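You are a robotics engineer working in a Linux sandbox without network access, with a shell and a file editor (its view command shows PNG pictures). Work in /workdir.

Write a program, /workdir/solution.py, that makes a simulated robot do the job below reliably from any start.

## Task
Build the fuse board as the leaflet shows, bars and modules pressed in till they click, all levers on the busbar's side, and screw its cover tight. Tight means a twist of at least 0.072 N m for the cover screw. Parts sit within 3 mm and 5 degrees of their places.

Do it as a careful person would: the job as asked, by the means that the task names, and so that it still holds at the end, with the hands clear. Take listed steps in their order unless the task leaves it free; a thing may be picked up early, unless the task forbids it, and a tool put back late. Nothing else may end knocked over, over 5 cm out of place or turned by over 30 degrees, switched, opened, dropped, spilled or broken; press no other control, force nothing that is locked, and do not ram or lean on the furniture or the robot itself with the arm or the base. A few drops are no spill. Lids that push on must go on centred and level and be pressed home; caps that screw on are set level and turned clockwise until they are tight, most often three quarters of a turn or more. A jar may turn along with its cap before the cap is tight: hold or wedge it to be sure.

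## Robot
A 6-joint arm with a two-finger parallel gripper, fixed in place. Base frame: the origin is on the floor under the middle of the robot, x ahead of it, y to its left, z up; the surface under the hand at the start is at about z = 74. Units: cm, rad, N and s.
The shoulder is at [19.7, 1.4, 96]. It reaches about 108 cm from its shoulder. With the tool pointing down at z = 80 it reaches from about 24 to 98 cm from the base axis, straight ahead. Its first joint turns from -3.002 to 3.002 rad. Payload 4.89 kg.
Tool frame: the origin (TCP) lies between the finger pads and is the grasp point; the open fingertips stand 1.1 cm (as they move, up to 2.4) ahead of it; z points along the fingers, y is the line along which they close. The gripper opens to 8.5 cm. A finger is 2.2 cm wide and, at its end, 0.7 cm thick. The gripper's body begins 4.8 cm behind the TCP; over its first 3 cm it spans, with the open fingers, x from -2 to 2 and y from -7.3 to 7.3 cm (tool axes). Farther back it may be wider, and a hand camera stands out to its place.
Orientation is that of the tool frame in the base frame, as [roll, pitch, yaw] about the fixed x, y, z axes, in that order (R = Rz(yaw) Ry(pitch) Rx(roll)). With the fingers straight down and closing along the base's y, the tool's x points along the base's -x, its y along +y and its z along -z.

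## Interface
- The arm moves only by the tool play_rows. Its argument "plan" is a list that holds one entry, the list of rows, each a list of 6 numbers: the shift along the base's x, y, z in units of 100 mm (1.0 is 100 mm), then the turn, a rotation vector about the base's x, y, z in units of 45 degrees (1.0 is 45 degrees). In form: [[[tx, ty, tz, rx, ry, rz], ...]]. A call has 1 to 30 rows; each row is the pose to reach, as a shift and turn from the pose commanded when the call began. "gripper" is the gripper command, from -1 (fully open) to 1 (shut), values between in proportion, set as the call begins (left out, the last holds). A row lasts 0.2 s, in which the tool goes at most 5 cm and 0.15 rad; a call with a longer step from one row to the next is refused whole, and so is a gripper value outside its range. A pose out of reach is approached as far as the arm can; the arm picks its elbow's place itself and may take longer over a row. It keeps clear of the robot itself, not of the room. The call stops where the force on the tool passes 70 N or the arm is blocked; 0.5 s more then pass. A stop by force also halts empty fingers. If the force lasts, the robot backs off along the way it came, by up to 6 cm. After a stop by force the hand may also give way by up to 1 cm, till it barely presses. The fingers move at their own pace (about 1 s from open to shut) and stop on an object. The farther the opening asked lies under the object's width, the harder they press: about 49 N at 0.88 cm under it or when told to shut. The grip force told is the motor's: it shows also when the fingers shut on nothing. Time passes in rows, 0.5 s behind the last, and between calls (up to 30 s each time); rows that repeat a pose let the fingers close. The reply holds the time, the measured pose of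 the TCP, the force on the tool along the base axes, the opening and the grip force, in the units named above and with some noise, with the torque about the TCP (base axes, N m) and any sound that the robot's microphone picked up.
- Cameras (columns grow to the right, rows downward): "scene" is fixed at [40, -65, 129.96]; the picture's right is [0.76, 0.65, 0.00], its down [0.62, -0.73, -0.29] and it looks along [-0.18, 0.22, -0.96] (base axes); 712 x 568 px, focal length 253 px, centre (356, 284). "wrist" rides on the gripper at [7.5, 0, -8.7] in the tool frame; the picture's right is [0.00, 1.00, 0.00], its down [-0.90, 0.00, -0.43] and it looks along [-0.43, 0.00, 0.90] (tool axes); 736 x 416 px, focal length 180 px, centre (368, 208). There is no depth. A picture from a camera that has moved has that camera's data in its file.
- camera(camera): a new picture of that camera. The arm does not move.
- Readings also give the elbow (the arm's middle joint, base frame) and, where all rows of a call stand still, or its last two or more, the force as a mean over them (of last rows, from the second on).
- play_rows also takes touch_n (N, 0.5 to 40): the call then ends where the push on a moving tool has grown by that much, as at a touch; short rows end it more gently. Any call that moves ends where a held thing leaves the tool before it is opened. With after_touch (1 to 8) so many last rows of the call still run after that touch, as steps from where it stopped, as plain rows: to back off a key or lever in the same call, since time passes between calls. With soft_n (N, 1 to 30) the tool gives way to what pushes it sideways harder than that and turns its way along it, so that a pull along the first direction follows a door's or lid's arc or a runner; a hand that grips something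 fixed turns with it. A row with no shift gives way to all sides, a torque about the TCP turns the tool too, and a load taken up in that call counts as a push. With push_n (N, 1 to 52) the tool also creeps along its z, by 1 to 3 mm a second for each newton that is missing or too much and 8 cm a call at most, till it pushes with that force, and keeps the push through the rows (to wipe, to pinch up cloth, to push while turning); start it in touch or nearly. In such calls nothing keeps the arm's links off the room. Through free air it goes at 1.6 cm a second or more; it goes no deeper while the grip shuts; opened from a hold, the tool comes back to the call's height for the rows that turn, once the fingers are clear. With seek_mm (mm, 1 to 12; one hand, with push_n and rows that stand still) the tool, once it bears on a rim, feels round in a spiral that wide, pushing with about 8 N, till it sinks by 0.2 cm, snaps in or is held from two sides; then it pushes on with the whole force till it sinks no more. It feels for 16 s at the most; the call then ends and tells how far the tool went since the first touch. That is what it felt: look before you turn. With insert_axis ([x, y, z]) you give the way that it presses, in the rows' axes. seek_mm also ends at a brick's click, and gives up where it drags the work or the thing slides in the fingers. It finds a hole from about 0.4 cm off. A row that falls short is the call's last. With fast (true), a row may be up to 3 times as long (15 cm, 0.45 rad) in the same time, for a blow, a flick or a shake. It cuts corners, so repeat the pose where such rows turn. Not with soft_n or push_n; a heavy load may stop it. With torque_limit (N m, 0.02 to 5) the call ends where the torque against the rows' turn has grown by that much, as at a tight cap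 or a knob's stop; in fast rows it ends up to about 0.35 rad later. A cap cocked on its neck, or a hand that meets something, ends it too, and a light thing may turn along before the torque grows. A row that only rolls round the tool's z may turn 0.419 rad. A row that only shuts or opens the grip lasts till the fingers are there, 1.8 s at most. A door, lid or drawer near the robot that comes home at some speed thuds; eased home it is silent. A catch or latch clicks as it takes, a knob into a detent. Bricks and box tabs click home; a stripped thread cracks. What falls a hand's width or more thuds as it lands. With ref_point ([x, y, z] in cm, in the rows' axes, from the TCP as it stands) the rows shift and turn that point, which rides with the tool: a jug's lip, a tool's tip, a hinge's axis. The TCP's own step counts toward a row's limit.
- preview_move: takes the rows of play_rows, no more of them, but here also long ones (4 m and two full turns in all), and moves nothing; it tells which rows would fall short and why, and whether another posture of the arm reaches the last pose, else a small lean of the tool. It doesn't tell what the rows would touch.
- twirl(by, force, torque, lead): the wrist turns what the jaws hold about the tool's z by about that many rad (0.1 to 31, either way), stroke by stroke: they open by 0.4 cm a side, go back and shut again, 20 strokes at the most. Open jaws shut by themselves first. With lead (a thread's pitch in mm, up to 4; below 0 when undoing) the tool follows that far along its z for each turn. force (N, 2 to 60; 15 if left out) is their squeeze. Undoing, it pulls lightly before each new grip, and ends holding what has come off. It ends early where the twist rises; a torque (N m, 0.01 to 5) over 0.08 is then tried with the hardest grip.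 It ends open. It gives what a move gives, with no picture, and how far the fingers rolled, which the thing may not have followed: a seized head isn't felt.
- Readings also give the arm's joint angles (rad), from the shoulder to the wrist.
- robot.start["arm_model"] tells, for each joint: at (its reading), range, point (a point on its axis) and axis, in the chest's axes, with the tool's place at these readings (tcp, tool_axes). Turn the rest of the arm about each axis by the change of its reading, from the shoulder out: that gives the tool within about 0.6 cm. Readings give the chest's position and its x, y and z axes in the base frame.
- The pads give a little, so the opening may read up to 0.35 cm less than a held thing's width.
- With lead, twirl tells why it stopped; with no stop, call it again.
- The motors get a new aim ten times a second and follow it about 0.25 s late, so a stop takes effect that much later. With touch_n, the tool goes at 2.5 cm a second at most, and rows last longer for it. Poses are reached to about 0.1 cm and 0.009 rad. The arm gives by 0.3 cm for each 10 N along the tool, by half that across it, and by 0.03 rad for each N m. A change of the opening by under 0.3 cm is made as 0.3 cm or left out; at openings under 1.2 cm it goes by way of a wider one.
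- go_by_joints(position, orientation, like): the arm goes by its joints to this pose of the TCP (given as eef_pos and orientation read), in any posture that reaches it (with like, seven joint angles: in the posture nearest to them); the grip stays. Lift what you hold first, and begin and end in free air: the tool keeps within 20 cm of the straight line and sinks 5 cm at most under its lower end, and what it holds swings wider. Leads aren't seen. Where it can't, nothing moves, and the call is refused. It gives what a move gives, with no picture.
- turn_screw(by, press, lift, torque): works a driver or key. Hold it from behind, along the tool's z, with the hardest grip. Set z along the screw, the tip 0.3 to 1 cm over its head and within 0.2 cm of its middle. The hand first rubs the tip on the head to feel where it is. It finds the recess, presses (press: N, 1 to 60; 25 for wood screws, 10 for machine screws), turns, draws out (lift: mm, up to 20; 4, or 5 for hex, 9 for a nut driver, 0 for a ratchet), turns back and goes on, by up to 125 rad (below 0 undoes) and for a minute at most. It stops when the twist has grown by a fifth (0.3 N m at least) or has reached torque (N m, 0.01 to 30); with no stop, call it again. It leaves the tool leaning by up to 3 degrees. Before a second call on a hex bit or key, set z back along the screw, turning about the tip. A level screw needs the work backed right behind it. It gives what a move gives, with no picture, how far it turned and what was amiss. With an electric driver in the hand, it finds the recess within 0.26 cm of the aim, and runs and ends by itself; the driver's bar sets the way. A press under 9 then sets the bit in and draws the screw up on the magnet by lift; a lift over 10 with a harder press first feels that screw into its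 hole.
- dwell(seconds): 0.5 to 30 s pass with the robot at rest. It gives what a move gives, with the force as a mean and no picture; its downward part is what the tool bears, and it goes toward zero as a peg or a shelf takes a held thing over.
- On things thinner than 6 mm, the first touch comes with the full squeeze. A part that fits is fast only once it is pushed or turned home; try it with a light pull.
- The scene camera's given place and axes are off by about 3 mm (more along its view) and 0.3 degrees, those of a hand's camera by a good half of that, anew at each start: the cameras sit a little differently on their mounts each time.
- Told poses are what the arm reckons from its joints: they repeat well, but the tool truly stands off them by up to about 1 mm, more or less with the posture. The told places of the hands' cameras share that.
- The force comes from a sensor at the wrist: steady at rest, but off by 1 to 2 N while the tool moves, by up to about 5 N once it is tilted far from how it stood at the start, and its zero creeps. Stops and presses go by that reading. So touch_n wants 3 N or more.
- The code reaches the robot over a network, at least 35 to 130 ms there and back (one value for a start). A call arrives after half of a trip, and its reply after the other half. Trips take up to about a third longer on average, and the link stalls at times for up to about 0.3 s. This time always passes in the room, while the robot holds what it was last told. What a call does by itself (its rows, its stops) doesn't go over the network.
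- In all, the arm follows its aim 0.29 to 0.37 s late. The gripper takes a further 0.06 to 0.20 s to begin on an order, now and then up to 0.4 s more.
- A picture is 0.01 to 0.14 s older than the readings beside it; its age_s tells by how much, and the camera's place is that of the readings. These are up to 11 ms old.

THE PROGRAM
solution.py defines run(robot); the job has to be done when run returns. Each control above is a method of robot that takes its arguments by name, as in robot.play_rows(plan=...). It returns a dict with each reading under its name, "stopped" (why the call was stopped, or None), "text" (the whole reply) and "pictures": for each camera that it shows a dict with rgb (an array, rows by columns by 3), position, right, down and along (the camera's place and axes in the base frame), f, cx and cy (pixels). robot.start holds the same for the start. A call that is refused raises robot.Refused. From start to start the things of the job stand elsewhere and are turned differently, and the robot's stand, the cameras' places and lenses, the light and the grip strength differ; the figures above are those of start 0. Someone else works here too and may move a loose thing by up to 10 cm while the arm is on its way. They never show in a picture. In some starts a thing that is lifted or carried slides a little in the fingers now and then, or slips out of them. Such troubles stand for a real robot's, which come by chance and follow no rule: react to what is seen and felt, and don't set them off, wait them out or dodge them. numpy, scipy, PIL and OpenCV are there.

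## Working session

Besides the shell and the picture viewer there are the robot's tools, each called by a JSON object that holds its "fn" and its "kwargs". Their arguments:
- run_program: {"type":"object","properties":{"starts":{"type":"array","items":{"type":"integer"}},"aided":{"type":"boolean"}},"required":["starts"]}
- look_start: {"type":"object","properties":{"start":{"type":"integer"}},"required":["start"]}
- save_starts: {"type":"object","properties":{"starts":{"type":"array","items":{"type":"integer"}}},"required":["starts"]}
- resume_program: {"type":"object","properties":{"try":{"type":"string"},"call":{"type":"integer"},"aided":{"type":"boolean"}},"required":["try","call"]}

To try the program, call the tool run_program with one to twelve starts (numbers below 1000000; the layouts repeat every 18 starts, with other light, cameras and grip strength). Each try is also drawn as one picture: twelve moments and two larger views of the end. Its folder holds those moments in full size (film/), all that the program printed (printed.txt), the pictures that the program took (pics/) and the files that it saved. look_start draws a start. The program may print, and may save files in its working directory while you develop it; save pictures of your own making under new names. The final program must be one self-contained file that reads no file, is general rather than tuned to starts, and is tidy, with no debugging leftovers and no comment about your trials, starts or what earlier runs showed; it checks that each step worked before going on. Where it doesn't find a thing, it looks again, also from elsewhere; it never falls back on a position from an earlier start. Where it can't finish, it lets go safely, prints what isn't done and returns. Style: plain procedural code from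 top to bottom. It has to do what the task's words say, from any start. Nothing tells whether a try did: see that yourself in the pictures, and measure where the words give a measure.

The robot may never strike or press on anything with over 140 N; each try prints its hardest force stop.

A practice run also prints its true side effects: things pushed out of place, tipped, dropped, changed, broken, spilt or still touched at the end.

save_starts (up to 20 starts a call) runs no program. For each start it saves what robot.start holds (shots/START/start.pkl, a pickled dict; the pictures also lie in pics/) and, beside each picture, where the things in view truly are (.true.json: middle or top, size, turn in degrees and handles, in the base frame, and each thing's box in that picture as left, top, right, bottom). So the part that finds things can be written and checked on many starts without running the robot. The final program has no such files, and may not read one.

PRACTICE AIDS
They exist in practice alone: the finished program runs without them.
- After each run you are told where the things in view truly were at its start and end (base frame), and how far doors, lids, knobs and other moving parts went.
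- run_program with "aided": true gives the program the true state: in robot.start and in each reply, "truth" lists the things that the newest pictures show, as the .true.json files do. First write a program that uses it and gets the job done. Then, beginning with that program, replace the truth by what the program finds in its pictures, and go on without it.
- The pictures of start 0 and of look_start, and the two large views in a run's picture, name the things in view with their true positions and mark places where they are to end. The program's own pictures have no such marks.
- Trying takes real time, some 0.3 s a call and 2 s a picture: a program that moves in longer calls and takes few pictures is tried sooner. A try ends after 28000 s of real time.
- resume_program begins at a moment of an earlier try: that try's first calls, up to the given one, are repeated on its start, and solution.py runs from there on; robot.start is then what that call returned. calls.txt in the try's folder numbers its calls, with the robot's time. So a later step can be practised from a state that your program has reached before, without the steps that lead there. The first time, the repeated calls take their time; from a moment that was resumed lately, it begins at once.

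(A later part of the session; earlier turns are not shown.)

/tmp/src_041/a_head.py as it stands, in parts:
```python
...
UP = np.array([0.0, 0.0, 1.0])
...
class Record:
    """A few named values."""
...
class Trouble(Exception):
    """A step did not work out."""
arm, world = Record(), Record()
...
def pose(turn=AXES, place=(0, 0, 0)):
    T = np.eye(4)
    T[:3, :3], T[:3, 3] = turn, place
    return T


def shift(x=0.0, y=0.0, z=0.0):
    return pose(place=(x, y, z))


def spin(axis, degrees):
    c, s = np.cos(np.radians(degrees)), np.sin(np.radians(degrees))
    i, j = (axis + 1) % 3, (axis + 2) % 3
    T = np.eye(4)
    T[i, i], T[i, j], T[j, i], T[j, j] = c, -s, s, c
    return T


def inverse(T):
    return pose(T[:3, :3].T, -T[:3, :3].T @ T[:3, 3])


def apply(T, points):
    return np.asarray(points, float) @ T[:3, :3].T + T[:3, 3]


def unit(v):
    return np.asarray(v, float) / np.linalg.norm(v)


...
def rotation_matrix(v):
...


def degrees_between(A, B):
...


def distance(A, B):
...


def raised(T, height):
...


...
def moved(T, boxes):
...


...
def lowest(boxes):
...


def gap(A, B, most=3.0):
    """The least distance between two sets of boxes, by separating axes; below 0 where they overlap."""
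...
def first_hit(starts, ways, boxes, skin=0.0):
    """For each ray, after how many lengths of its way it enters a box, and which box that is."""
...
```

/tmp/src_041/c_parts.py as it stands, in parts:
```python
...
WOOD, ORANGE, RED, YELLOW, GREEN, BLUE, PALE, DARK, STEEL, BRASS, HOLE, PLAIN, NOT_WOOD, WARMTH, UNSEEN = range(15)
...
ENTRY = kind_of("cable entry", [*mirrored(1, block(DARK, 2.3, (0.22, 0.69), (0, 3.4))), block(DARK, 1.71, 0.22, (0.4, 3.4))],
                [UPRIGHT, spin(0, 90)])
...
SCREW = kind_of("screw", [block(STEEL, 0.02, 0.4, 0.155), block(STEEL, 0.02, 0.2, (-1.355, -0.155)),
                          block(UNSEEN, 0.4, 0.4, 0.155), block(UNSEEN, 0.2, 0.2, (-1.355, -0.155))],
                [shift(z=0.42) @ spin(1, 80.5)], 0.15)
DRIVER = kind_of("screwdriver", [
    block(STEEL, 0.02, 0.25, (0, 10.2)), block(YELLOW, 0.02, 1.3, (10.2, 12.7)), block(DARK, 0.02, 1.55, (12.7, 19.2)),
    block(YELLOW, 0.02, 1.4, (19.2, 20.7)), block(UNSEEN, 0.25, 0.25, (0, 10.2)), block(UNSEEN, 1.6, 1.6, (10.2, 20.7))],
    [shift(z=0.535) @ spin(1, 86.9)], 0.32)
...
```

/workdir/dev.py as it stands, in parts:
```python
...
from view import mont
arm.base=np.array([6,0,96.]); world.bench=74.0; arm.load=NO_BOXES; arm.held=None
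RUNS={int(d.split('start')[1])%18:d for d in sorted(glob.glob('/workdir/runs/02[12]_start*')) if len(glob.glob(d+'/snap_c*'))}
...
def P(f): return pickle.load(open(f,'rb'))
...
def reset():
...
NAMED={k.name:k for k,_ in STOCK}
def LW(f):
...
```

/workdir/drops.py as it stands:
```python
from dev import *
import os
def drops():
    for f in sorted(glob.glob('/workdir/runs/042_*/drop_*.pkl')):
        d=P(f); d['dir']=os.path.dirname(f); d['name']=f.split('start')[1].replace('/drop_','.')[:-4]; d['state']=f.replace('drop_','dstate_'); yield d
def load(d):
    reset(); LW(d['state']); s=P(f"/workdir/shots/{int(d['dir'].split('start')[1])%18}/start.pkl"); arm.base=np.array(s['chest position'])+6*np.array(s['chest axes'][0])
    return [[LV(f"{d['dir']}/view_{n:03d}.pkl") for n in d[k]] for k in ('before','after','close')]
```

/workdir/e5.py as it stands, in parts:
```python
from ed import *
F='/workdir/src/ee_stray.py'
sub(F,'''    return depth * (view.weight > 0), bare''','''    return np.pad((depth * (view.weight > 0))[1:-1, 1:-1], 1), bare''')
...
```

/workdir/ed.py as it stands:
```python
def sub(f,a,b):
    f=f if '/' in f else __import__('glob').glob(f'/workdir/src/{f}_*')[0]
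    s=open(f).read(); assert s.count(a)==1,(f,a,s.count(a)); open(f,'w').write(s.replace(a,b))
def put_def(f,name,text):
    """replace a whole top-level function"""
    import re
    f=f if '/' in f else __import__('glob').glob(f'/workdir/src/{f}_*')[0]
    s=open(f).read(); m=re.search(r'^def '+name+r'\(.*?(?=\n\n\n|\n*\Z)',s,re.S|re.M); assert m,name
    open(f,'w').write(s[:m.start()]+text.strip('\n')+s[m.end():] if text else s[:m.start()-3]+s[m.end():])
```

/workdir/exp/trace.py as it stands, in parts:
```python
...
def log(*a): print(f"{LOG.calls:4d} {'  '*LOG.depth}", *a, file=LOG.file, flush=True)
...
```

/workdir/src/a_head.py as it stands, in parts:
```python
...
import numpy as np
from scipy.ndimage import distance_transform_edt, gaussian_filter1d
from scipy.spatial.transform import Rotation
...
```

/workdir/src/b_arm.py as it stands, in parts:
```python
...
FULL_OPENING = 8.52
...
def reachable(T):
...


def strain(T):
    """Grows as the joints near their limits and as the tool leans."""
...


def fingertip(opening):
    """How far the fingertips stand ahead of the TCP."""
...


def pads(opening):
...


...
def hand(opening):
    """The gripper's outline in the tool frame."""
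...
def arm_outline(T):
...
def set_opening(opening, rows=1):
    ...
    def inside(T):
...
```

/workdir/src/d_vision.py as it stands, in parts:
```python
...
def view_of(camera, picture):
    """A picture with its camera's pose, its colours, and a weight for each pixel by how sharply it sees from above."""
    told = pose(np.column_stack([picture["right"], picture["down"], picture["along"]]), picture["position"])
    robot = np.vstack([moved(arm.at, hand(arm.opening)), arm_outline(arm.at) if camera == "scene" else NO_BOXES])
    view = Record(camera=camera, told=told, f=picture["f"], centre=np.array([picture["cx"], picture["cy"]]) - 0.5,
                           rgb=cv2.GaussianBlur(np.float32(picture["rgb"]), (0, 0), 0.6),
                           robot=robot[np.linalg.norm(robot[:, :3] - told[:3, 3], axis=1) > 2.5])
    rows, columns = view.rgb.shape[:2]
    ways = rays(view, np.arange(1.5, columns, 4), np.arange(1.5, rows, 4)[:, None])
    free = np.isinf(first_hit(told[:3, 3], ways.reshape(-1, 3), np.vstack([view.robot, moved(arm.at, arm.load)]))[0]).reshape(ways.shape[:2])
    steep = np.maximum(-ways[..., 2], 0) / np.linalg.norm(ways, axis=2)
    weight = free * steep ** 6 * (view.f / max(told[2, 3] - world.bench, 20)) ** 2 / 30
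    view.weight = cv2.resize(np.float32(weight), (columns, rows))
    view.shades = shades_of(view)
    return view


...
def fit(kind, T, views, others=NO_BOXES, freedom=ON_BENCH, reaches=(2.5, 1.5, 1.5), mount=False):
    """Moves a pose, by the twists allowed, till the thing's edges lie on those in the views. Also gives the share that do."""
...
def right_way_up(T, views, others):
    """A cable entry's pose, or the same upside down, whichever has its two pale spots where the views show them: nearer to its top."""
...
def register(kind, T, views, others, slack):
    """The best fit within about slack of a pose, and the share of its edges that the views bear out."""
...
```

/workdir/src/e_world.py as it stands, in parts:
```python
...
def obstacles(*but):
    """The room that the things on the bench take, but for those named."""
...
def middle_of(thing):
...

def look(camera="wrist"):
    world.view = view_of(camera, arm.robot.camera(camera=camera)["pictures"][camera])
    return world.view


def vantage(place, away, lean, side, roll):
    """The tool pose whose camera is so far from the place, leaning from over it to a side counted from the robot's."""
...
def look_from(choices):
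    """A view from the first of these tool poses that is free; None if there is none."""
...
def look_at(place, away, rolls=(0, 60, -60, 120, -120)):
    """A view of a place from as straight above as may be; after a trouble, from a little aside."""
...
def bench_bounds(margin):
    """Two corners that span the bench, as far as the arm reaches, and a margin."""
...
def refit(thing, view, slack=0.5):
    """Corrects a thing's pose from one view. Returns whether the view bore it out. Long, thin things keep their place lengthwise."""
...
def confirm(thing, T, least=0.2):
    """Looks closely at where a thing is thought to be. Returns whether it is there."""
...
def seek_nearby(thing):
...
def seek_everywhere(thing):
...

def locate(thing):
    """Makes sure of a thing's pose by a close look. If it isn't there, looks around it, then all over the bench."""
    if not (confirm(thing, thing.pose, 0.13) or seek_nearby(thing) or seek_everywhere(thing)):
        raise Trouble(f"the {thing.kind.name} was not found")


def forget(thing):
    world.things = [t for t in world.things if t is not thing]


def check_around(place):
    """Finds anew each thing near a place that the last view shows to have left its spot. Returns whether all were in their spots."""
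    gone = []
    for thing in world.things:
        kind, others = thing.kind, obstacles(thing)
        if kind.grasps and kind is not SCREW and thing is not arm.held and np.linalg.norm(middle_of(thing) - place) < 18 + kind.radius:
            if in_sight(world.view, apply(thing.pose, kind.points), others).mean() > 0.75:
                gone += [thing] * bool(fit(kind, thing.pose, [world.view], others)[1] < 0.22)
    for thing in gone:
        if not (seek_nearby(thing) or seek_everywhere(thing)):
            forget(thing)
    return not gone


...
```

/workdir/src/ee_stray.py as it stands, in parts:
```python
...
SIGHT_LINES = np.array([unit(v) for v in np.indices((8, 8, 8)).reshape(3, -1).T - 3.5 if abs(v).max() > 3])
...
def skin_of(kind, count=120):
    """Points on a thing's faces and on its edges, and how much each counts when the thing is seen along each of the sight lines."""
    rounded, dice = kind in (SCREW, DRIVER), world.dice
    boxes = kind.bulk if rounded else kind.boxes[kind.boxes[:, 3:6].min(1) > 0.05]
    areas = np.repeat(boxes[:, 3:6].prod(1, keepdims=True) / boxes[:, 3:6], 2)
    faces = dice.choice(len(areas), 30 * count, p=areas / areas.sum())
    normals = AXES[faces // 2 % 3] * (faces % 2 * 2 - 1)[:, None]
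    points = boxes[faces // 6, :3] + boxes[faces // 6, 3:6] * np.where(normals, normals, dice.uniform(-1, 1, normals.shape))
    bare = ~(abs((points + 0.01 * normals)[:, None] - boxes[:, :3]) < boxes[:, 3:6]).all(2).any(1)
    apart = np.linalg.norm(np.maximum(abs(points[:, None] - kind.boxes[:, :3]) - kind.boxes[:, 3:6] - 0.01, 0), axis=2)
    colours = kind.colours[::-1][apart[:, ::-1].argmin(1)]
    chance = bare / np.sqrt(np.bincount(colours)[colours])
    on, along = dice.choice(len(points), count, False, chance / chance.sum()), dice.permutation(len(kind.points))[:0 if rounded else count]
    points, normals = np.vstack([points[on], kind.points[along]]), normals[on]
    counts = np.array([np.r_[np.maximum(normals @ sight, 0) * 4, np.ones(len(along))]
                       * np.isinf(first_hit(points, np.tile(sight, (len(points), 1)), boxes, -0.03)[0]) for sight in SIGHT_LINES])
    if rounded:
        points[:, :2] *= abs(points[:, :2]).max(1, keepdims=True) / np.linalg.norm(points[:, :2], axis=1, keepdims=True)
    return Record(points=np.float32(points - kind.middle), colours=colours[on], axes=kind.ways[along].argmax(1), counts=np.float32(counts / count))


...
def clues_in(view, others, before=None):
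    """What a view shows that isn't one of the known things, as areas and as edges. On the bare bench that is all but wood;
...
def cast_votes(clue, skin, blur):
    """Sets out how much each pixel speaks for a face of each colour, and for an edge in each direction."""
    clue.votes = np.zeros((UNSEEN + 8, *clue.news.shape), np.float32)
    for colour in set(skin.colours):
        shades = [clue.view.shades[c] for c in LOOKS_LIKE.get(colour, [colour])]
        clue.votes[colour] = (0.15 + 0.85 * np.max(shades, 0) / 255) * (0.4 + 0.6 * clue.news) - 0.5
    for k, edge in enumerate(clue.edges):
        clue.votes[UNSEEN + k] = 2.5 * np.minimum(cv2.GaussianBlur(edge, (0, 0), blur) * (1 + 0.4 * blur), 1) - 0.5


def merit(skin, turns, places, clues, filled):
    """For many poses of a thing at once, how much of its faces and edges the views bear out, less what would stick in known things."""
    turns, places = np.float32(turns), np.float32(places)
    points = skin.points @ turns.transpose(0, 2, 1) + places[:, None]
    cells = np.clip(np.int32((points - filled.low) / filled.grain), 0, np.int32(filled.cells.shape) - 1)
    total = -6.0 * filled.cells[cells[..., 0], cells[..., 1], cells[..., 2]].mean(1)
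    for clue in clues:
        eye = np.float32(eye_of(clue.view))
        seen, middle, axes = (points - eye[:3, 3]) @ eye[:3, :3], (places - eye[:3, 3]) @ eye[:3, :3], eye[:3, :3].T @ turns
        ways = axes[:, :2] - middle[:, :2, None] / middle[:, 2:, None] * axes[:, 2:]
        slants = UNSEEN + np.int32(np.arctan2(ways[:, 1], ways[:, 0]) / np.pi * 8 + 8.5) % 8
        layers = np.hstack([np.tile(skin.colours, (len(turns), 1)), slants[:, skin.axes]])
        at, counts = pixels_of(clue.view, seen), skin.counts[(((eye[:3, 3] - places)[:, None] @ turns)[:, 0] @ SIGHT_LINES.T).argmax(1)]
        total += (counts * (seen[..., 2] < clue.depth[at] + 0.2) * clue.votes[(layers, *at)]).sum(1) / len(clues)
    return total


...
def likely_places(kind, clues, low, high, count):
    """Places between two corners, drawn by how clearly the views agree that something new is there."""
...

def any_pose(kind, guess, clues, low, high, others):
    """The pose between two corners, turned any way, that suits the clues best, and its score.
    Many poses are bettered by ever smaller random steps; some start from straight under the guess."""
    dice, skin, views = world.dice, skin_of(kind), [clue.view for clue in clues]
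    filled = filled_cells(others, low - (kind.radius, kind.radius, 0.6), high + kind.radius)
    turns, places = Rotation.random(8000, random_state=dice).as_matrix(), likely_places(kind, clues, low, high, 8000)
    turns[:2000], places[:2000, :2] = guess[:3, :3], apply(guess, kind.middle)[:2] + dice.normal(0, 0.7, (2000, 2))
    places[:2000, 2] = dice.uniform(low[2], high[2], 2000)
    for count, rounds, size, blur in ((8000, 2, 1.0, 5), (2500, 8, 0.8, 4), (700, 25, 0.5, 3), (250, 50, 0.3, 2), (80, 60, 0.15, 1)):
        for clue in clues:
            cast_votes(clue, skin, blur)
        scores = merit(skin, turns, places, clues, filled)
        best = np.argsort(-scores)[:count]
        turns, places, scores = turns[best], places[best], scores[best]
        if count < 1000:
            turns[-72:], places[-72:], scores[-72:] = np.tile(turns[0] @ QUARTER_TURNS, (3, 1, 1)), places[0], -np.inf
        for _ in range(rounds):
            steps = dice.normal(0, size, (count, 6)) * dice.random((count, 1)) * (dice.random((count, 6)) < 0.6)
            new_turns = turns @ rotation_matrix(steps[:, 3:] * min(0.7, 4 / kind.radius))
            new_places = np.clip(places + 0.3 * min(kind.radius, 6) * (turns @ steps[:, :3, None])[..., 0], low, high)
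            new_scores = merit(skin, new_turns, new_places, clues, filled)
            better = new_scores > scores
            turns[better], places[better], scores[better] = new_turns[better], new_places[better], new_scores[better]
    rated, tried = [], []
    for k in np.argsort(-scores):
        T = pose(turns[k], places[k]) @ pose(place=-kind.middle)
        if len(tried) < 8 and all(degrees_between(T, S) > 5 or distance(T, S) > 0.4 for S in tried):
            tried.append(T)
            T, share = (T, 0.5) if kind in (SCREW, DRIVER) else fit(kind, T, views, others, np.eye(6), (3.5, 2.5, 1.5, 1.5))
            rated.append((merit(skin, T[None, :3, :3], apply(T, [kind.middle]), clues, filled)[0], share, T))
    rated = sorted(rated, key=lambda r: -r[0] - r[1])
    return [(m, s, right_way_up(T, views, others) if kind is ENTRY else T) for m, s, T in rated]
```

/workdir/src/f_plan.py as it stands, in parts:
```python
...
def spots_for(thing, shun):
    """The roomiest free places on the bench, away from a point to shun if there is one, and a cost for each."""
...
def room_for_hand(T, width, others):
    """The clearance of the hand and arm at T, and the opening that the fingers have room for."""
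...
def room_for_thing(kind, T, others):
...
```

View /workdir/v/o.png

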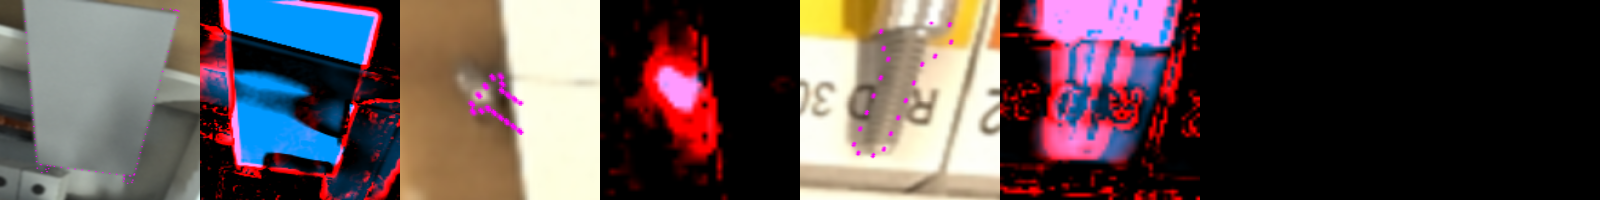

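```bash
cd /workdir && cp -r src /tmp/src_042 && python - <<'E'
from ed import *
f='/workdir/src/ee_stray.py'
sub(f,"dice.permutation(len(kind.points))[:0 if rounded else count]","dice.permutation(len(kind.points))[:count]")
sub(f,"""    counts = np.array([np.r_[np.maximum(normals @ sight, 0) * 4, np.ones(len(along))]
                       * np.isinf(first_hit(points, np.tile(sight, (len(points), 1)), boxes, -0.03)[0]) for sight in SIGHT_LINES])
    if rounded:
        points[:, :2] *= abs(points[:, :2]).max(1, keepdims=True) / np.linalg.norm(points[:, :2], axis=1, keepdims=True)
""","""    shown = np.array([np.isinf(first_hit(points, np.tile(sight, (len(points), 1)), boxes, -0.03)[0]) for sight in SIGHT_LINES])
    if rounded:
        shown[:, count:] = True
        points[:, :2] *= abs(points[:, :2]).max(1, keepdims=True) / np.linalg.norm(points[:, :2], axis=1, keepdims=True)
    counts = shown * np.c_[np.maximum(SIGHT_LINES @ normals.T, 0) * 4, np.full((len(SIGHT_LINES), len(along)), count / len(along) / (1 + rounded))]
""")
sub(f,"""        clue.votes[colour] = (0.15 + 0.85 * np.max(shades, 0) / 255) * (0.4 + 0.6 * clue.news) - 0.5""",
"""        unnoticed = 0.4 if colour in (PALE, PLAIN) else 0.2
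        clue.votes[colour] = (0.15 + 0.85 * np.max(shades, 0) / 255) * (unnoticed + (1 - unnoticed) * clue.news) - 0.5""")
sub(f,'''    """For many poses of a thing at once, how much of its faces and edges the views bear out, less what would stick in known things."""''',
'''    """For many poses of a thing at once, how much of its faces and edges the views bear out,
    less what would stick in known things, and less if nothing is under it."""''')
sub(f,"""    total = -6.0 * filled.cells[cells[..., 0], cells[..., 1], cells[..., 2]].mean(1)
""","""    inside, borne = (filled.cells[cells[..., 0], cells[..., 1], np.maximum(cells[..., 2] - down, 0)] for down in (0, 3))
    total = -6.0 * inside.mean(1) - 0.12 * ~borne.any(1)
""")
sub(f,"def any_pose(",'''def levelled(kind, turns):
    """The turns, those of a round thing rolled so that its y lies level."""
    if kind not in (SCREW, DRIVER):
        return turns
    y = np.cross(UP + 1e-4, turns[..., 2])
    y /= np.linalg.norm(y, axis=-1, keepdims=True)
    return np.stack([np.cross(y, turns[..., 2]), y, turns[..., 2]], -1)


def any_pose(''')
sub(f,"""        scores = merit(skin, turns, places, clues, filled)
        best""","""        turns = levelled(kind, turns)
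        scores = merit(skin, turns, places, clues, filled)
        best""")
sub(f,"new_turns = turns @ rotation_matrix(steps[:, 3:] * min(0.7, 4 / kind.radius))","new_turns = levelled(kind, turns @ rotation_matrix(steps[:, 3:] * min(0.7, 4 / kind.radius)))")
E
python t35.py | cut -c1-150
```

```text
101.1 cover [(0.52, 0.62), (0.28, 0.35), (0.06, 0.45)] [ 0.1 -0.  -0.1] tilt 5 5 gap -0.07 t 0.6 5.7
90.1 busbar [(0.98, 0.67), (0.97, 0.68), (0.98, 0.62)] [ 0.1 -0.   0.1] tilt 2 2 gap -0.26 t 0.5 4.5
90.2 cable entry [(0.27, 0.63), (0.26, 0.62), (0.25, 0.62)] [0.1 0.1 0.1] tilt 90 90 gap -0.04 t 0.6 4.3
90.3 main switch [(0.47, 0.7), (0.48, 0.69), (0.43, 0.46)] [ 0.1 -0.   0. ] tilt 11 11 gap -0.02 t 0.6 4.4
91.1 neutral bar [(0.78, 0.75), (0.77, 0.67), (0.76, 0.66)] [-0.1 -0.  -0. ] tilt 98 90 gap -0.09 t 0.6 4.1
91.2 cable entry [(0.47, 0.53), (0.43, 0.52), (0.37, 0.52)] [-0.2  0.  -0.2] tilt 1 0 gap 1.38 t 0.7 3.9
91.3 earth leakag [(0.71, 0.61), (0.71, 0.61), (0.55, 0.55)] [-0.1  0.   0. ] tilt 89 89 gap -0.03 t 0.6 4.3
92.1 cable entry [(0.71, 0.43), (0.72, 0.34), (0.64, 0.4)] [-0.1  0.2  0.4] tilt 4 0 gap 0.25 t 0.7 4.2
92.2 orange lever [(1.02, 0.4), (0.99, 0.39), (0.96, 0.34)] [-0.1  0.2 -0.1] tilt 109 110 gap -0.09 t 0.7 4.5
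93.1 earth bar [(0.71, 0.75), (0.67, 0.61), (0.53, 0.62)] [0.2 0.  0.1] tilt 173 180 gap 0.05 t 0.6 4.7
94.1 neutral bar [(0.7, 0.6), (0.72, 0.56), (0.64, 0.62)] [-0.1  0.1  0. ] tilt 34 33 gap -0.05 t 0.6 4.4
94.2 orange lever [(0.58, 0.5), (0.38, 0.4), (0.04, 0.19)] [-0.1  0.   0. ] tilt 10 9 gap -0.06 t 0.6 4.6
94.3 orange lever [(0.51, 0.53), (0.52, 0.48), (0.3, 0.33)] [ 0.  -0.1 -0. ] tilt 1 0 gap -0.05 t 0.7 4.5
97.1 blanking mod [(0.33, 0.69), (0.31, 0.67), (0.32, 0.66)] [0.1 0.1 0.1] tilt 42 42 gap -0.06 t 0.7 4.1
97.2 cover [(0.36, 0.57), (0.38, 0.31), (0.19, 0.28)] [ 0.   0.1 -0. ] tilt 10 10 gap -0.06 t 0.7 5.4
98.1 green lever  [(0.7, 0.83), (0.7, 0.83), (0.7, 0.82)] [11.  10.9 -5.6] tilt 90 0 gap 1.22 t 0.7 4.2
98.2 blanking mod [(0.17, 0.72), (0.17, 0.58), (0.1, 0.63)] [-0.4  0.2  0.4] tilt 113 66 gap -0.45 t 0.7 3.7
99.1 screw [(0.25, 0.5), (0.21, 0.5), (0.21, 0.5)] None tilt 153 None gap 1.62 t 0.6 2.9
99.2 screw [(0.47, 0.5), (0.33, 0.5), (0.29, 0.5)] None tilt 71 None gap 0.03 t 0.7 2.8
```

View /workdir/v/o.png

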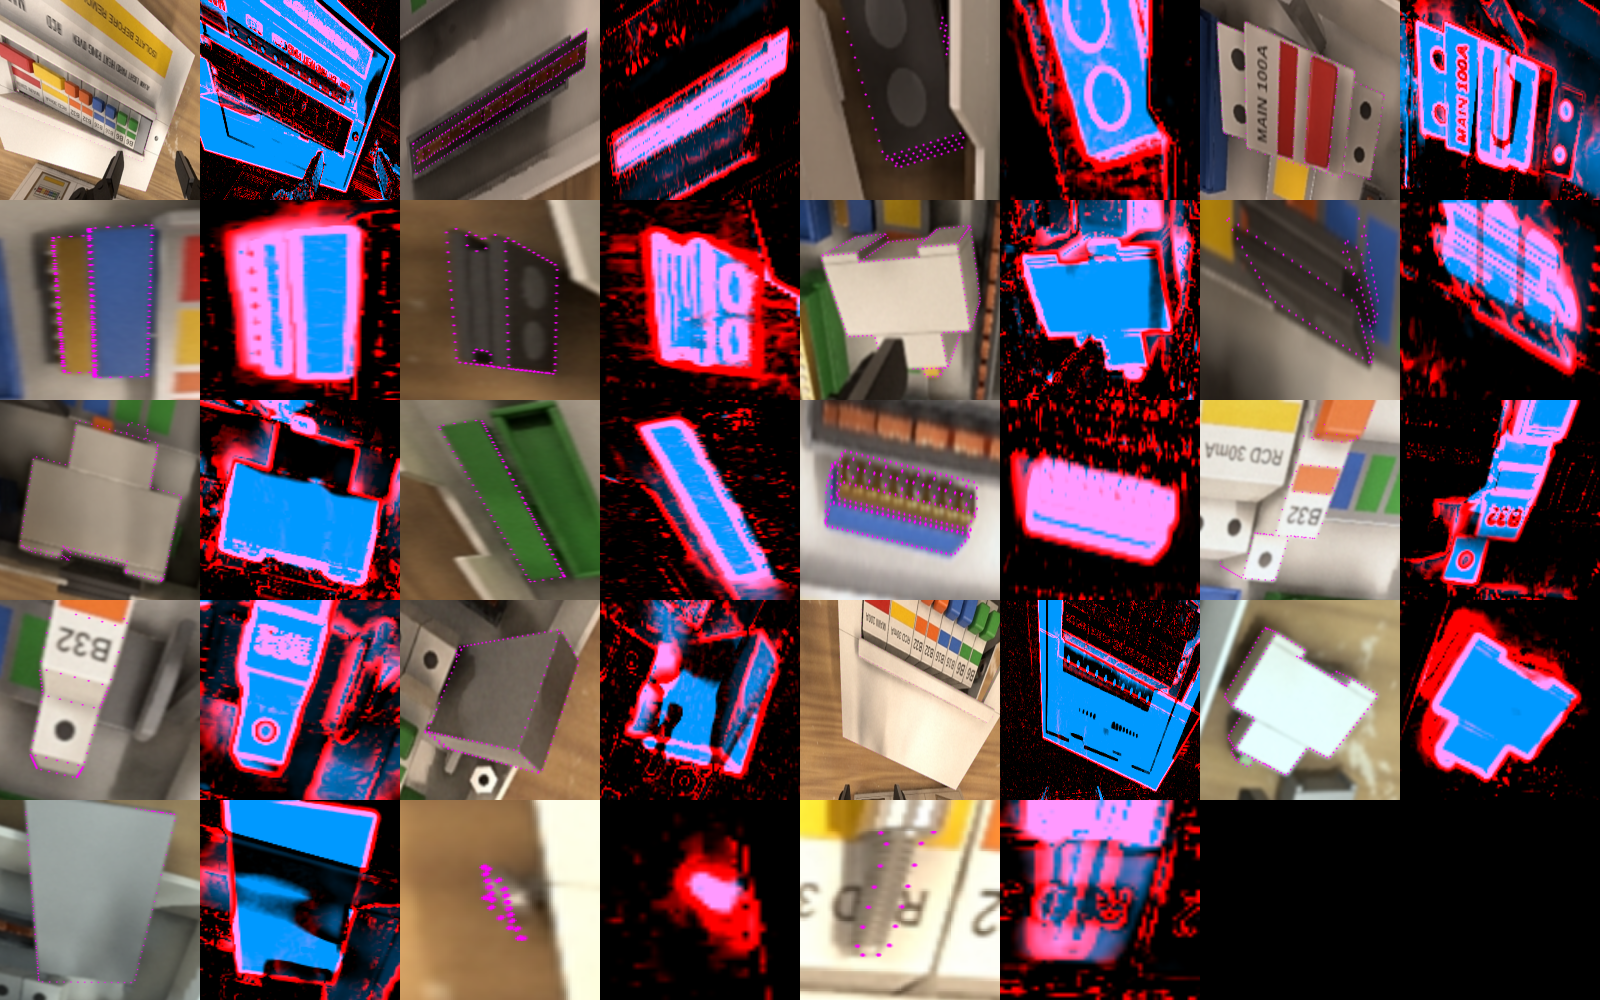

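```bash
cd /workdir && python - <<'E'
from ed import *
f='/workdir/src/ee_stray.py'; e='/workdir/src/e_world.py'
sub(f,"""    rated = sorted(rated, key=lambda r: -r[0] - r[1])
    return [(m, s, right_way_up(T, views, others) if kind is ENTRY else T) for m, s, T in rated]""",
'''    score, share, T = max(rated, key=lambda r: r[0] + r[1])
    return right_way_up(T, views, others) if kind is ENTRY else T, score * share


def views_round(place, away=30):
    """Views of a place from four sides."""
    views = [look_from(vantage(place, away + more, lean, side, roll + turn) @ shift(away / 10)
                       for lean in (20, 10) for more in (0, 5) for turn in (0, 40, -40))
             for side, roll in ((45, 45), (-135, 45), (135, -45), (-45, -45))]
    return [view for view in views if view]


def refit_case(views):
    """Corrects the case's pose from views of it. Returns whether they bore it out."""
    T, share = register(world.case.kind, world.case.pose, views, obstacles(world.case), 1.0)
    if share > 0.25:
        world.case.pose = T
    return share > 0.25


def picture_case():
    """Keeps views of the case as it is now, to tell later what has fallen into it."""
    set_opening(FULL_OPENING)
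    views = views_round(world.case.pose[:3, 3])
    if not refit_case(views):
        locate(world.case)
        views = views_round(world.case.pose[:3, 3])
    for view in views:
        view.case = world.case.pose
    world.album = views


def seek_any_pose(thing, clues, low, high, least):
    """Looks for a thing, however it lies, between two corners of the bench. Returns whether it was found."""
    kind = thing.kind
    T, score = any_pose(kind, thing.pose, clues, np.r_[low, world.bench], np.r_[high, world.bench + 12], obstacles(thing))
    if score > least:
        thing.pose, middle = T, apply(T, kind.middle)
        if lowest(moved(T, kind.bulk)) < world.bench + 0.6:
            confirm(thing, T, 0.3)
    return score > least


def seek_in_case(thing, least=0.13):
    """Takes the kept views of the case once more, and looks for the thing in what has changed."""
    case = world.case
    set_opening(FULL_OPENING)
    for _ in range(2):
        known = case.pose
        pairs = [(look_from([known @ inverse(before.case) @ before.tool]), before) for before in world.album]
        pairs = [pair for pair in pairs if pair[0]]
        if not refit_case([view for view, _ in pairs]):
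            confirm(case, known) or seek_nearby(case)
        if distance(known, case.pose) < 0.3 and degrees_between(known, case.pose) < 1:
            break
    clues = [clues_in(view, obstacles(thing), before) for view, before in pairs]
    return bool(clues) and seek_any_pose(thing, clues, case.pose[:2, 3] - 22, case.pose[:2, 3] + 22, least)


def seek_on_bench(thing, place, least=0.13):
    """Looks from all sides for a thing that lies near a place in any way."""
    clues = [clues_in(view, obstacles(thing)) for view in views_round(np.r_[place[:2], world.bench])]
    return bool(clues) and seek_any_pose(thing, clues, place[:2] - 16, place[:2] + 16, least)


def seek_odd_spots(thing):
    """Looks closely at the spots where the last views of the whole bench show something that is not known."""
    clues, (low, high) = [clues_in(view, obstacles(thing)) for view in world.views[1:]], bench_bounds(0)
    places = likely_places(thing.kind, clues, np.r_[low, world.bench], np.r_[high, world.bench + 4], 400)
    for _ in range(4):
        if len(places):
            near = np.linalg.norm(places - places[:, None], axis=2) < 6
            place = places[near[near.sum(1).argmax()]].mean(0)
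            if seek_on_bench(thing, place):
                return True
            places = places[np.linalg.norm(places - place, axis=1) > 14]
    return False


def find_again(thing):
    """Looks ever more widely for a thing that is not where it was. It stays off the list of things if it isn't found."""
    forget(thing)
    place = middle_of(thing)
    by_case = (abs(apply(inverse(world.case.pose), place)[:2]) < (20, 17)).all()
    found = (by_case and seek_in_case(thing) or seek_nearby(thing) or not by_case and seek_in_case(thing) or seek_on_bench(thing, place)
             or seek_everywhere(thing) or seek_odd_spots(thing) or seek_in_case(thing, 0.05))
    world.things += [thing] * bool(found)
    return found
''')
sub(e,"""    world.view = view_of(camera, arm.robot.camera(camera=camera)["pictures"][camera])""","""    world.view = view_of(camera, arm.robot.camera(camera=camera)["pictures"][camera])""")
sub('d',"view = Record(camera=camera, told=told,","view = Record(camera=camera, tool=arm.aim, told=told,")
put_def(e,'locate','''
def locate(thing):
    """Makes sure of a thing's pose by a close look. If it isn't there, looks around it, then all over the bench."""
    if thing is world.case:
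        view = look_at(thing.pose[:3, 3], 32)
        found = view and refit(thing, view, 1.0) or seek_nearby(thing) or seek_everywhere(thing)
    else:
        found = not astray(thing) and confirm(thing, thing.pose, 0.13) or find_again(thing)
    if not found:
        raise Trouble(f"the {thing.kind.name} was not found")
''')
sub(e,"def look(camera",'''def astray(thing):
    """Whether a thing lies otherwise than in one of its rests on the bench."""
    return not any(np.allclose(raised(thing.pose, -world.bench)[2], rest[2], atol=0.01) for rest in thing.kind.rests)


def look(camera''')
sub(e,"""        if not (seek_nearby(thing) or seek_everywhere(thing)):
            forget(thing)
    return not gone""","""        find_again(thing)
    return not gone""")
E
cat >> src/f_plan.py <<'E'


def pinches(thing):
    """The tool poses whose pads would meet two opposite faces of a thing as it lies, each with a cost and the thing's width there."""
    boxes, middle, grain = moved(thing.pose, thing.kind.bulk), middle_of(thing), 0.2
    line_up, found = np.arange(-thing.kind.radius - 2, thing.kind.radius + 3.6, grain), []
    for y in thing.pose[:3, :3].T[abs(thing.pose[2, :3]) < 0.8]:
        for angle in range(-60, 61, 15):
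            back = rotation_matrix(y * np.radians(angle)) @ unit(UP - y[2] * y)
            plane = middle + line_up[:, None, None] * np.cross(back, y) + line_up[:, None] * back
            faces = [40 - first_hit((plane + 40 * way).reshape(-1, 3), np.tile(-way, (plane.size // 3, 1)), boxes)[0] for way in (y, -y)]
            faces = sliding_window_view(np.reshape(faces, (2, *plane.shape[:2])), (11, 18), (1, 2))[:, ::2, ::2]
            reach = faces.max((3, 4))
            area = (faces > reach[..., None, None] - 0.1).all(0).sum((2, 3)) * grain ** 2
            for i, j in np.argwhere((area > 0.2) & (reach.sum(0) < 8.1)):
                width, tip = reach[:, i, j].sum(), plane[2 * i + 5, 2 * j] - grain / 2 * back + y * (reach[0, i, j] - reach[1, i, j]) / 2
                cost = 1 / area[i, j] + 0.25 * np.linalg.norm((tip + back - middle)[:2])
                found += [(cost, width, pose(np.column_stack([np.cross(back, way), way, -back]), tip + fingertip(width) * back)) for way in (y, -y)]
    return found


def way_in(T):
    """The steepest direction in the plane of the pads."""
    return unit(UP - T[2, 1] * T[:3, 1])


def room_to_pinch(thing, T, width, others):
    """The clearance of the hand on its way in to a pinch, and the opening that suits it best."""
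    body, rooms = moved(thing.pose, thing.kind.bulk), []
    for spare in np.minimum((1.8, 1.1, 0.7, 0.45), FULL_OPENING - width):
        room = min(spare / 2, lowest(moved(T, hand(width))) - world.bench + 0.2, gap(moved(T, hand(width)), others, 1.0))
        for far in (0, 1.5, 3):
            outline = moved(shift(*far * way_in(T)) @ T, hand(width + spare))
            room = min(room, gap(outline, others, 1.0), gap(outline, body, 1.0) + 0.1) if room > -0.1 else room
        rooms.append((room, width + spare))
    return max(rooms)


def place_to_lay(thing, T, opening):
    """A free place for a thing held by the tool pose T, and a cost. It is laid in one of its rests if the hand allows, else as it is."""
    kind, grasp, others = thing.kind, inverse(thing.pose) @ T, obstacles(thing)
    outline, choices = moved(grasp, hand(opening)), []
    as_it_is = pose(thing.pose[:3, :3]) @ pose(place=-kind.middle)
    as_it_is = raised(as_it_is, -lowest(moved(as_it_is, np.vstack([kind.bulk, outline]))))
    for rest in kind.rests + [as_it_is]:
        if (rest @ grasp)[2, 2] < -0.4 and lowest(moved(rest, outline[:2])) > -0.3 and lowest(moved(rest, outline[2:])) > -0.01:
            choices += [(price + 2.5 * (rest is as_it_is), spot @ spin(2, yaw) @ rest) for spot, price in world.spots for yaw in range(0, 360, 30)]
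    for cost, place in sorted(((price + strain(place @ grasp), place) for price, place in choices), key=lambda c: c[0])[:60]:
        if reachable(place @ grasp) and reachable(raised(place @ grasp, world.headroom + 1)):
            if room_for_hand(place @ grasp, opening, others)[0] > 0.5 and room_for_thing(kind, place, others) > 2:
                return cost, place
    return np.inf, None


def plan_rescue(thing):
    """The best pinch for a thing that lies in any way, and a place to lay it. Gives None if there is none."""
    others, best = obstacles(thing), Record(cost=np.inf)
    world.spots = spots_for(thing, None)
    choices = [(cost + strain(T) + world.whim * world.dice.random(), width, T) for cost, width, T in pinches(thing)
               if reachable(T) and reachable(raised(T, max(4, world.bench + world.headroom + 1 - middle_of(thing)[2])))]
    for cost, width, T in sorted(choices, key=lambda c: c[0]):
        if cost < best.cost and gap(moved(T, pads(width + 0.4)), others, 0.1) > -0.05 and gap(arm_outline(T), others) > 1:
            room, opening = room_to_pinch(thing, T, round(width, 2), others)
            cost += 8 * max(0, 0.5 - room) + 0.5 * (1 - room)
            if room > -0.05 and cost < best.cost:
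                price, place = place_to_lay(thing, T, opening)
                if cost + price < best.cost:
                    best = Record(cost=cost + price, tool=T, width=width, opening=opening, place=place, room=room)
    return best if np.isfinite(best.cost) else None
E
sed -i 's/^from scipy.ndimage/from numpy.lib.stride_tricks import sliding_window_view\nfrom scipy.ndimage/' src/a_head.py
sed -i 's/^arm.base=np.array(\[6,0,96.\]); /arm.aim=np.eye(4); arm.base=np.array([6,0,96.]); /' dev.py
cat > t41.py <<'E'
from drops import *
out={}
for d in drops():
    b,a,c=load(d); k=NAMED[d['kind']]; others=obstacles()
    world.case.pose=fit(world.case.kind,world.case.pose,a,obstacles(world.case))[0]
    for v in b: v.case=fit(world.case.kind,d['case'],b,obstacles(world.case),reaches=[1.5,1.5])[0]
    T,s=any_pose(k,d['at'],[clues_in(v,others,w) for v,w in zip(a,b)],world.case.pose[:3,3]-(22,22,0),world.case.pose[:3,3]+(22,22,11),others)
    out[d['name']]=(T,s,world.case.pose)
pickle.dump(out,open('found042.pkl','wb'))
E
cat > t42.py <<'E'
from drops import *
F=P('found042.pkl')
def describe(name,th):
    t0=time.time(); r=plan_rescue(th)
    print(name,th.kind.name[:10],r and f"cost {r.cost:.1f} room {r.room:.2f} w {r.width:.2f} open {r.opening:.2f} lean {np.degrees(np.arccos(-r.tool[2,2])):.0f} rest {not astray(Record(kind=th.kind,pose=r.place))}",f"t {time.time()-t0:.1f}",flush=True)
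if __name__=='__main__':
  for d in drops():
    if sys.argv[1:] and d['name'] not in sys.argv[1:]: continue
    reset(); LW(d['state']); s=P(f"/workdir/shots/{int(d['dir'].split('start')[1])%18}/start.pkl"); arm.base=np.array(s['chest position'])+6*np.array(s['chest axes'][0])
    T,s,world.case.pose=F[d['name']]; describe(d['name']+f" {s:.2f}",Record(kind=NAMED[d['kind']],pose=T))
E
python t41.py && python t42.py
```

```text
101.1 0.32 cover cost 0.9 room 0.88 w 6.62 open 8.42 lean 0 rest True t 3.1
90.1 0.65 busbar cost 2.2 room 0.61 w 1.20 open 3.00 lean 1 rest True t 36.6
90.2 0.17 cable entr cost 5.5 room 0.44 w 4.60 open 5.70 lean 1 rest False t 4.6
90.3 0.33 main switc cost 1.7 room 0.81 w 3.56 open 5.36 lean 15 rest True t 60.8
91.1 0.58 neutral ba None t 1.9
91.2 0.25 cable entr cost 1.8 room 0.86 w 4.60 open 6.40 lean 0 rest True t 8.4
91.3 0.43 earth leak cost 2.4 room 0.50 w 4.44 open 5.54 lean 6 rest True t 12.3
92.1 0.30 cable entr cost 1.6 room 0.90 w 1.38 open 3.18 lean 4 rest True t 60.4
92.2 0.40 orange lev cost 3.0 room 0.55 w 4.44 open 5.54 lean 0 rest True t 2.5
93.1 0.53 earth bar cost 13.5 room 0.05 w 8.00 open 8.52 lean 0 rest False t 1.9
94.1 0.42 neutral ba cost 4.8 room 0.26 w 8.00 open 8.52 lean 30 rest True t 3.0
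94.2 0.29 orange lev cost 1.8 room 0.57 w 4.44 open 6.24 lean 18 rest True t 4.6
94.3 0.27 orange lev cost 1.1 room 0.86 w 1.76 open 3.56 lean 15 rest True t 28.2
97.1 0.23 blanking m cost 1.4 room 0.86 w 1.76 open 3.56 lean 28 rest True t 7.2
97.2 0.21 cover cost 0.9 room 0.90 w 6.62 open 8.42 lean 9 rest True t 3.7
98.1 0.58 green leve cost 2.0 room 0.52 w 6.52 open 8.32 lean 15 rest True t 3.5
98.2 0.12 blanking m cost 3.5 room 0.46 w 4.44 open 6.24 lean 61 rest True t 19.5
99.1 0.12 screw cost 7.2 room 0.47 w 0.40 open 2.20 lean 15 rest True t 2.5
99.2 0.23 screw cost 6.1 room 0.22 w 0.40 open 2.20 lean 0 rest True t 0.5
```

```bash
cd /workdir && cat > t43.py <<'E'
import glob,re,collections,numpy as np
S=collections.defaultdict(list); bad=collections.defaultdict(list); mr=0
for f in sorted(glob.glob('runs/04[12]_*/log.txt')):
    L=[re.sub(r'\s+',' ',l).strip() for l in open(f)]
    for a,b in zip(L,L[1:]):
        m=re.match(r'\d+ confirm (.*?) (True|False) view (\d+).*?(err \[(.*?)\])?( tyaw.*)?$',b); n=re.match(r'\d+ find (.*?) \[\((\S+),',a)
        if m and n and m.group(2)=='True':
            e=np.linalg.norm(np.array(m.group(5).split(),float)[:2]) if m.group(5) else (0 if 'screw' in m.group(1) else 99)
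            (S if e<0.6 else bad)[m.group(1)].append(float(n.group(2)) if e<0.6 else (float(n.group(2)),round(float(e),1),f[12:18].strip('/lo')[-3:],m.group(3)))
for k,v in S.items(): print(k,len(v),np.percentile(v,[0,5,50]).round(2),bad.get(k,[])[:6])
E
python t43.py; grep -h "plan " runs/041_*/log.txt | grep -c None; ./lg 041_start73 596 700 150 | head -24; ./lg 041_start80 1118 1220 150 | head -20
```

```text
screw 12 [0.45 0.47 0.56] []
busbar 50 [0.39 0.41 0.72] [(0.37, 3.6, 't73', '24')]
neutral bar 56 [0.16 0.21 0.7 ] [(0.14, 2.7, 't96', '44')]
earth bar 47 [0.29 0.38 0.73] []
cable entry 36 [0.5  0.54 0.72] [(0.22, 72.7, 't76', '71'), (0.25, 72.0, 't81', '64'), (0.23, 71.2, 't81', '70'), (0.29, 72.6, 't81', '73'), (0.25, 57.6, 't93', '98'), (0.28, 58.6, 't93', '103')]
main switch 41 [0.61 0.72 0.84] []
earth leakage switch 52 [0.62 0.64 0.85] []
orange lever breaker 45 [0.16 0.51 0.87] [(0.21, 1.0, 't75', '93'), (0.31, 0.8, 't75', '102')]
blue lever breaker 70 [0.49 0.54 0.86] []
green lever breaker 60 [0.45 0.55 0.85] []
blanking module 32 [0.66 0.71 0.82] [(0.24, 3.3, '101', '57')]
cover 13 [0.43 0.5  0.76] []
case 82 [0.23 0.26 0.6 ] []
screwdriver 18 [0.3  0.33 0.52] []
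0
 600 confirm green lever breaker False view 88 [ 63.18 -39.71 74. ] yaw -132.0 up [0. 0. 1.] err [-16.22 -5.71 -7.22] tyaw 156.0 tilt 12
 601 . [ 60.98 -55.29 88.93] F [-1. 0.2 -0.7] w 0.0 stopped in row 13: the held thing left the tool; the commanded pose is now the measured one []
 601 confirm TROUBLE the arm was stopped on its way: stopped in row 13: the held thing left the tool; the commanded pose is now the measured one
 601 recover TROUBLE the arm was stopped on its way: stopped in row 13: the held thing left the tool; the commanded pose is now the measured one
 602 recover done
 604 confirm case False view 89 [ 58.77 -36.44 74. ] yaw 144.8 up [0. 0. 1.] err [-0.03 -0.04 0. ] tyaw 145.0 tilt 0
 700 install TROUBLE the case was not found
1118 . [ 35.65 -61.09 96.51] F [-3.4 0.7 15.9] w 1.04 stopped in row 16: the held thing left the tool; the commanded pose is now the measured one ['he
1120 . [ 33.87 -62.21 96.46] F [ 0. 0.6 -1.3] w 0.0 stopped in row 9: the held thing left the tool; the commanded pose is now the measured one []
1120 recover TROUBLE the arm was stopped on its way: stopped in row 9: the held thing left the tool; the commanded pose is now the measured one
1121 recover done
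1123 confirm case False view 187 [ 57.67 -45.16 74. ] yaw -137.0 up [0. 0. 1.] err [-2.53 1.34 0. ] tyaw -146.0 tilt 0
1218 tighten TROUBLE the case was not found
1219 recover done
```

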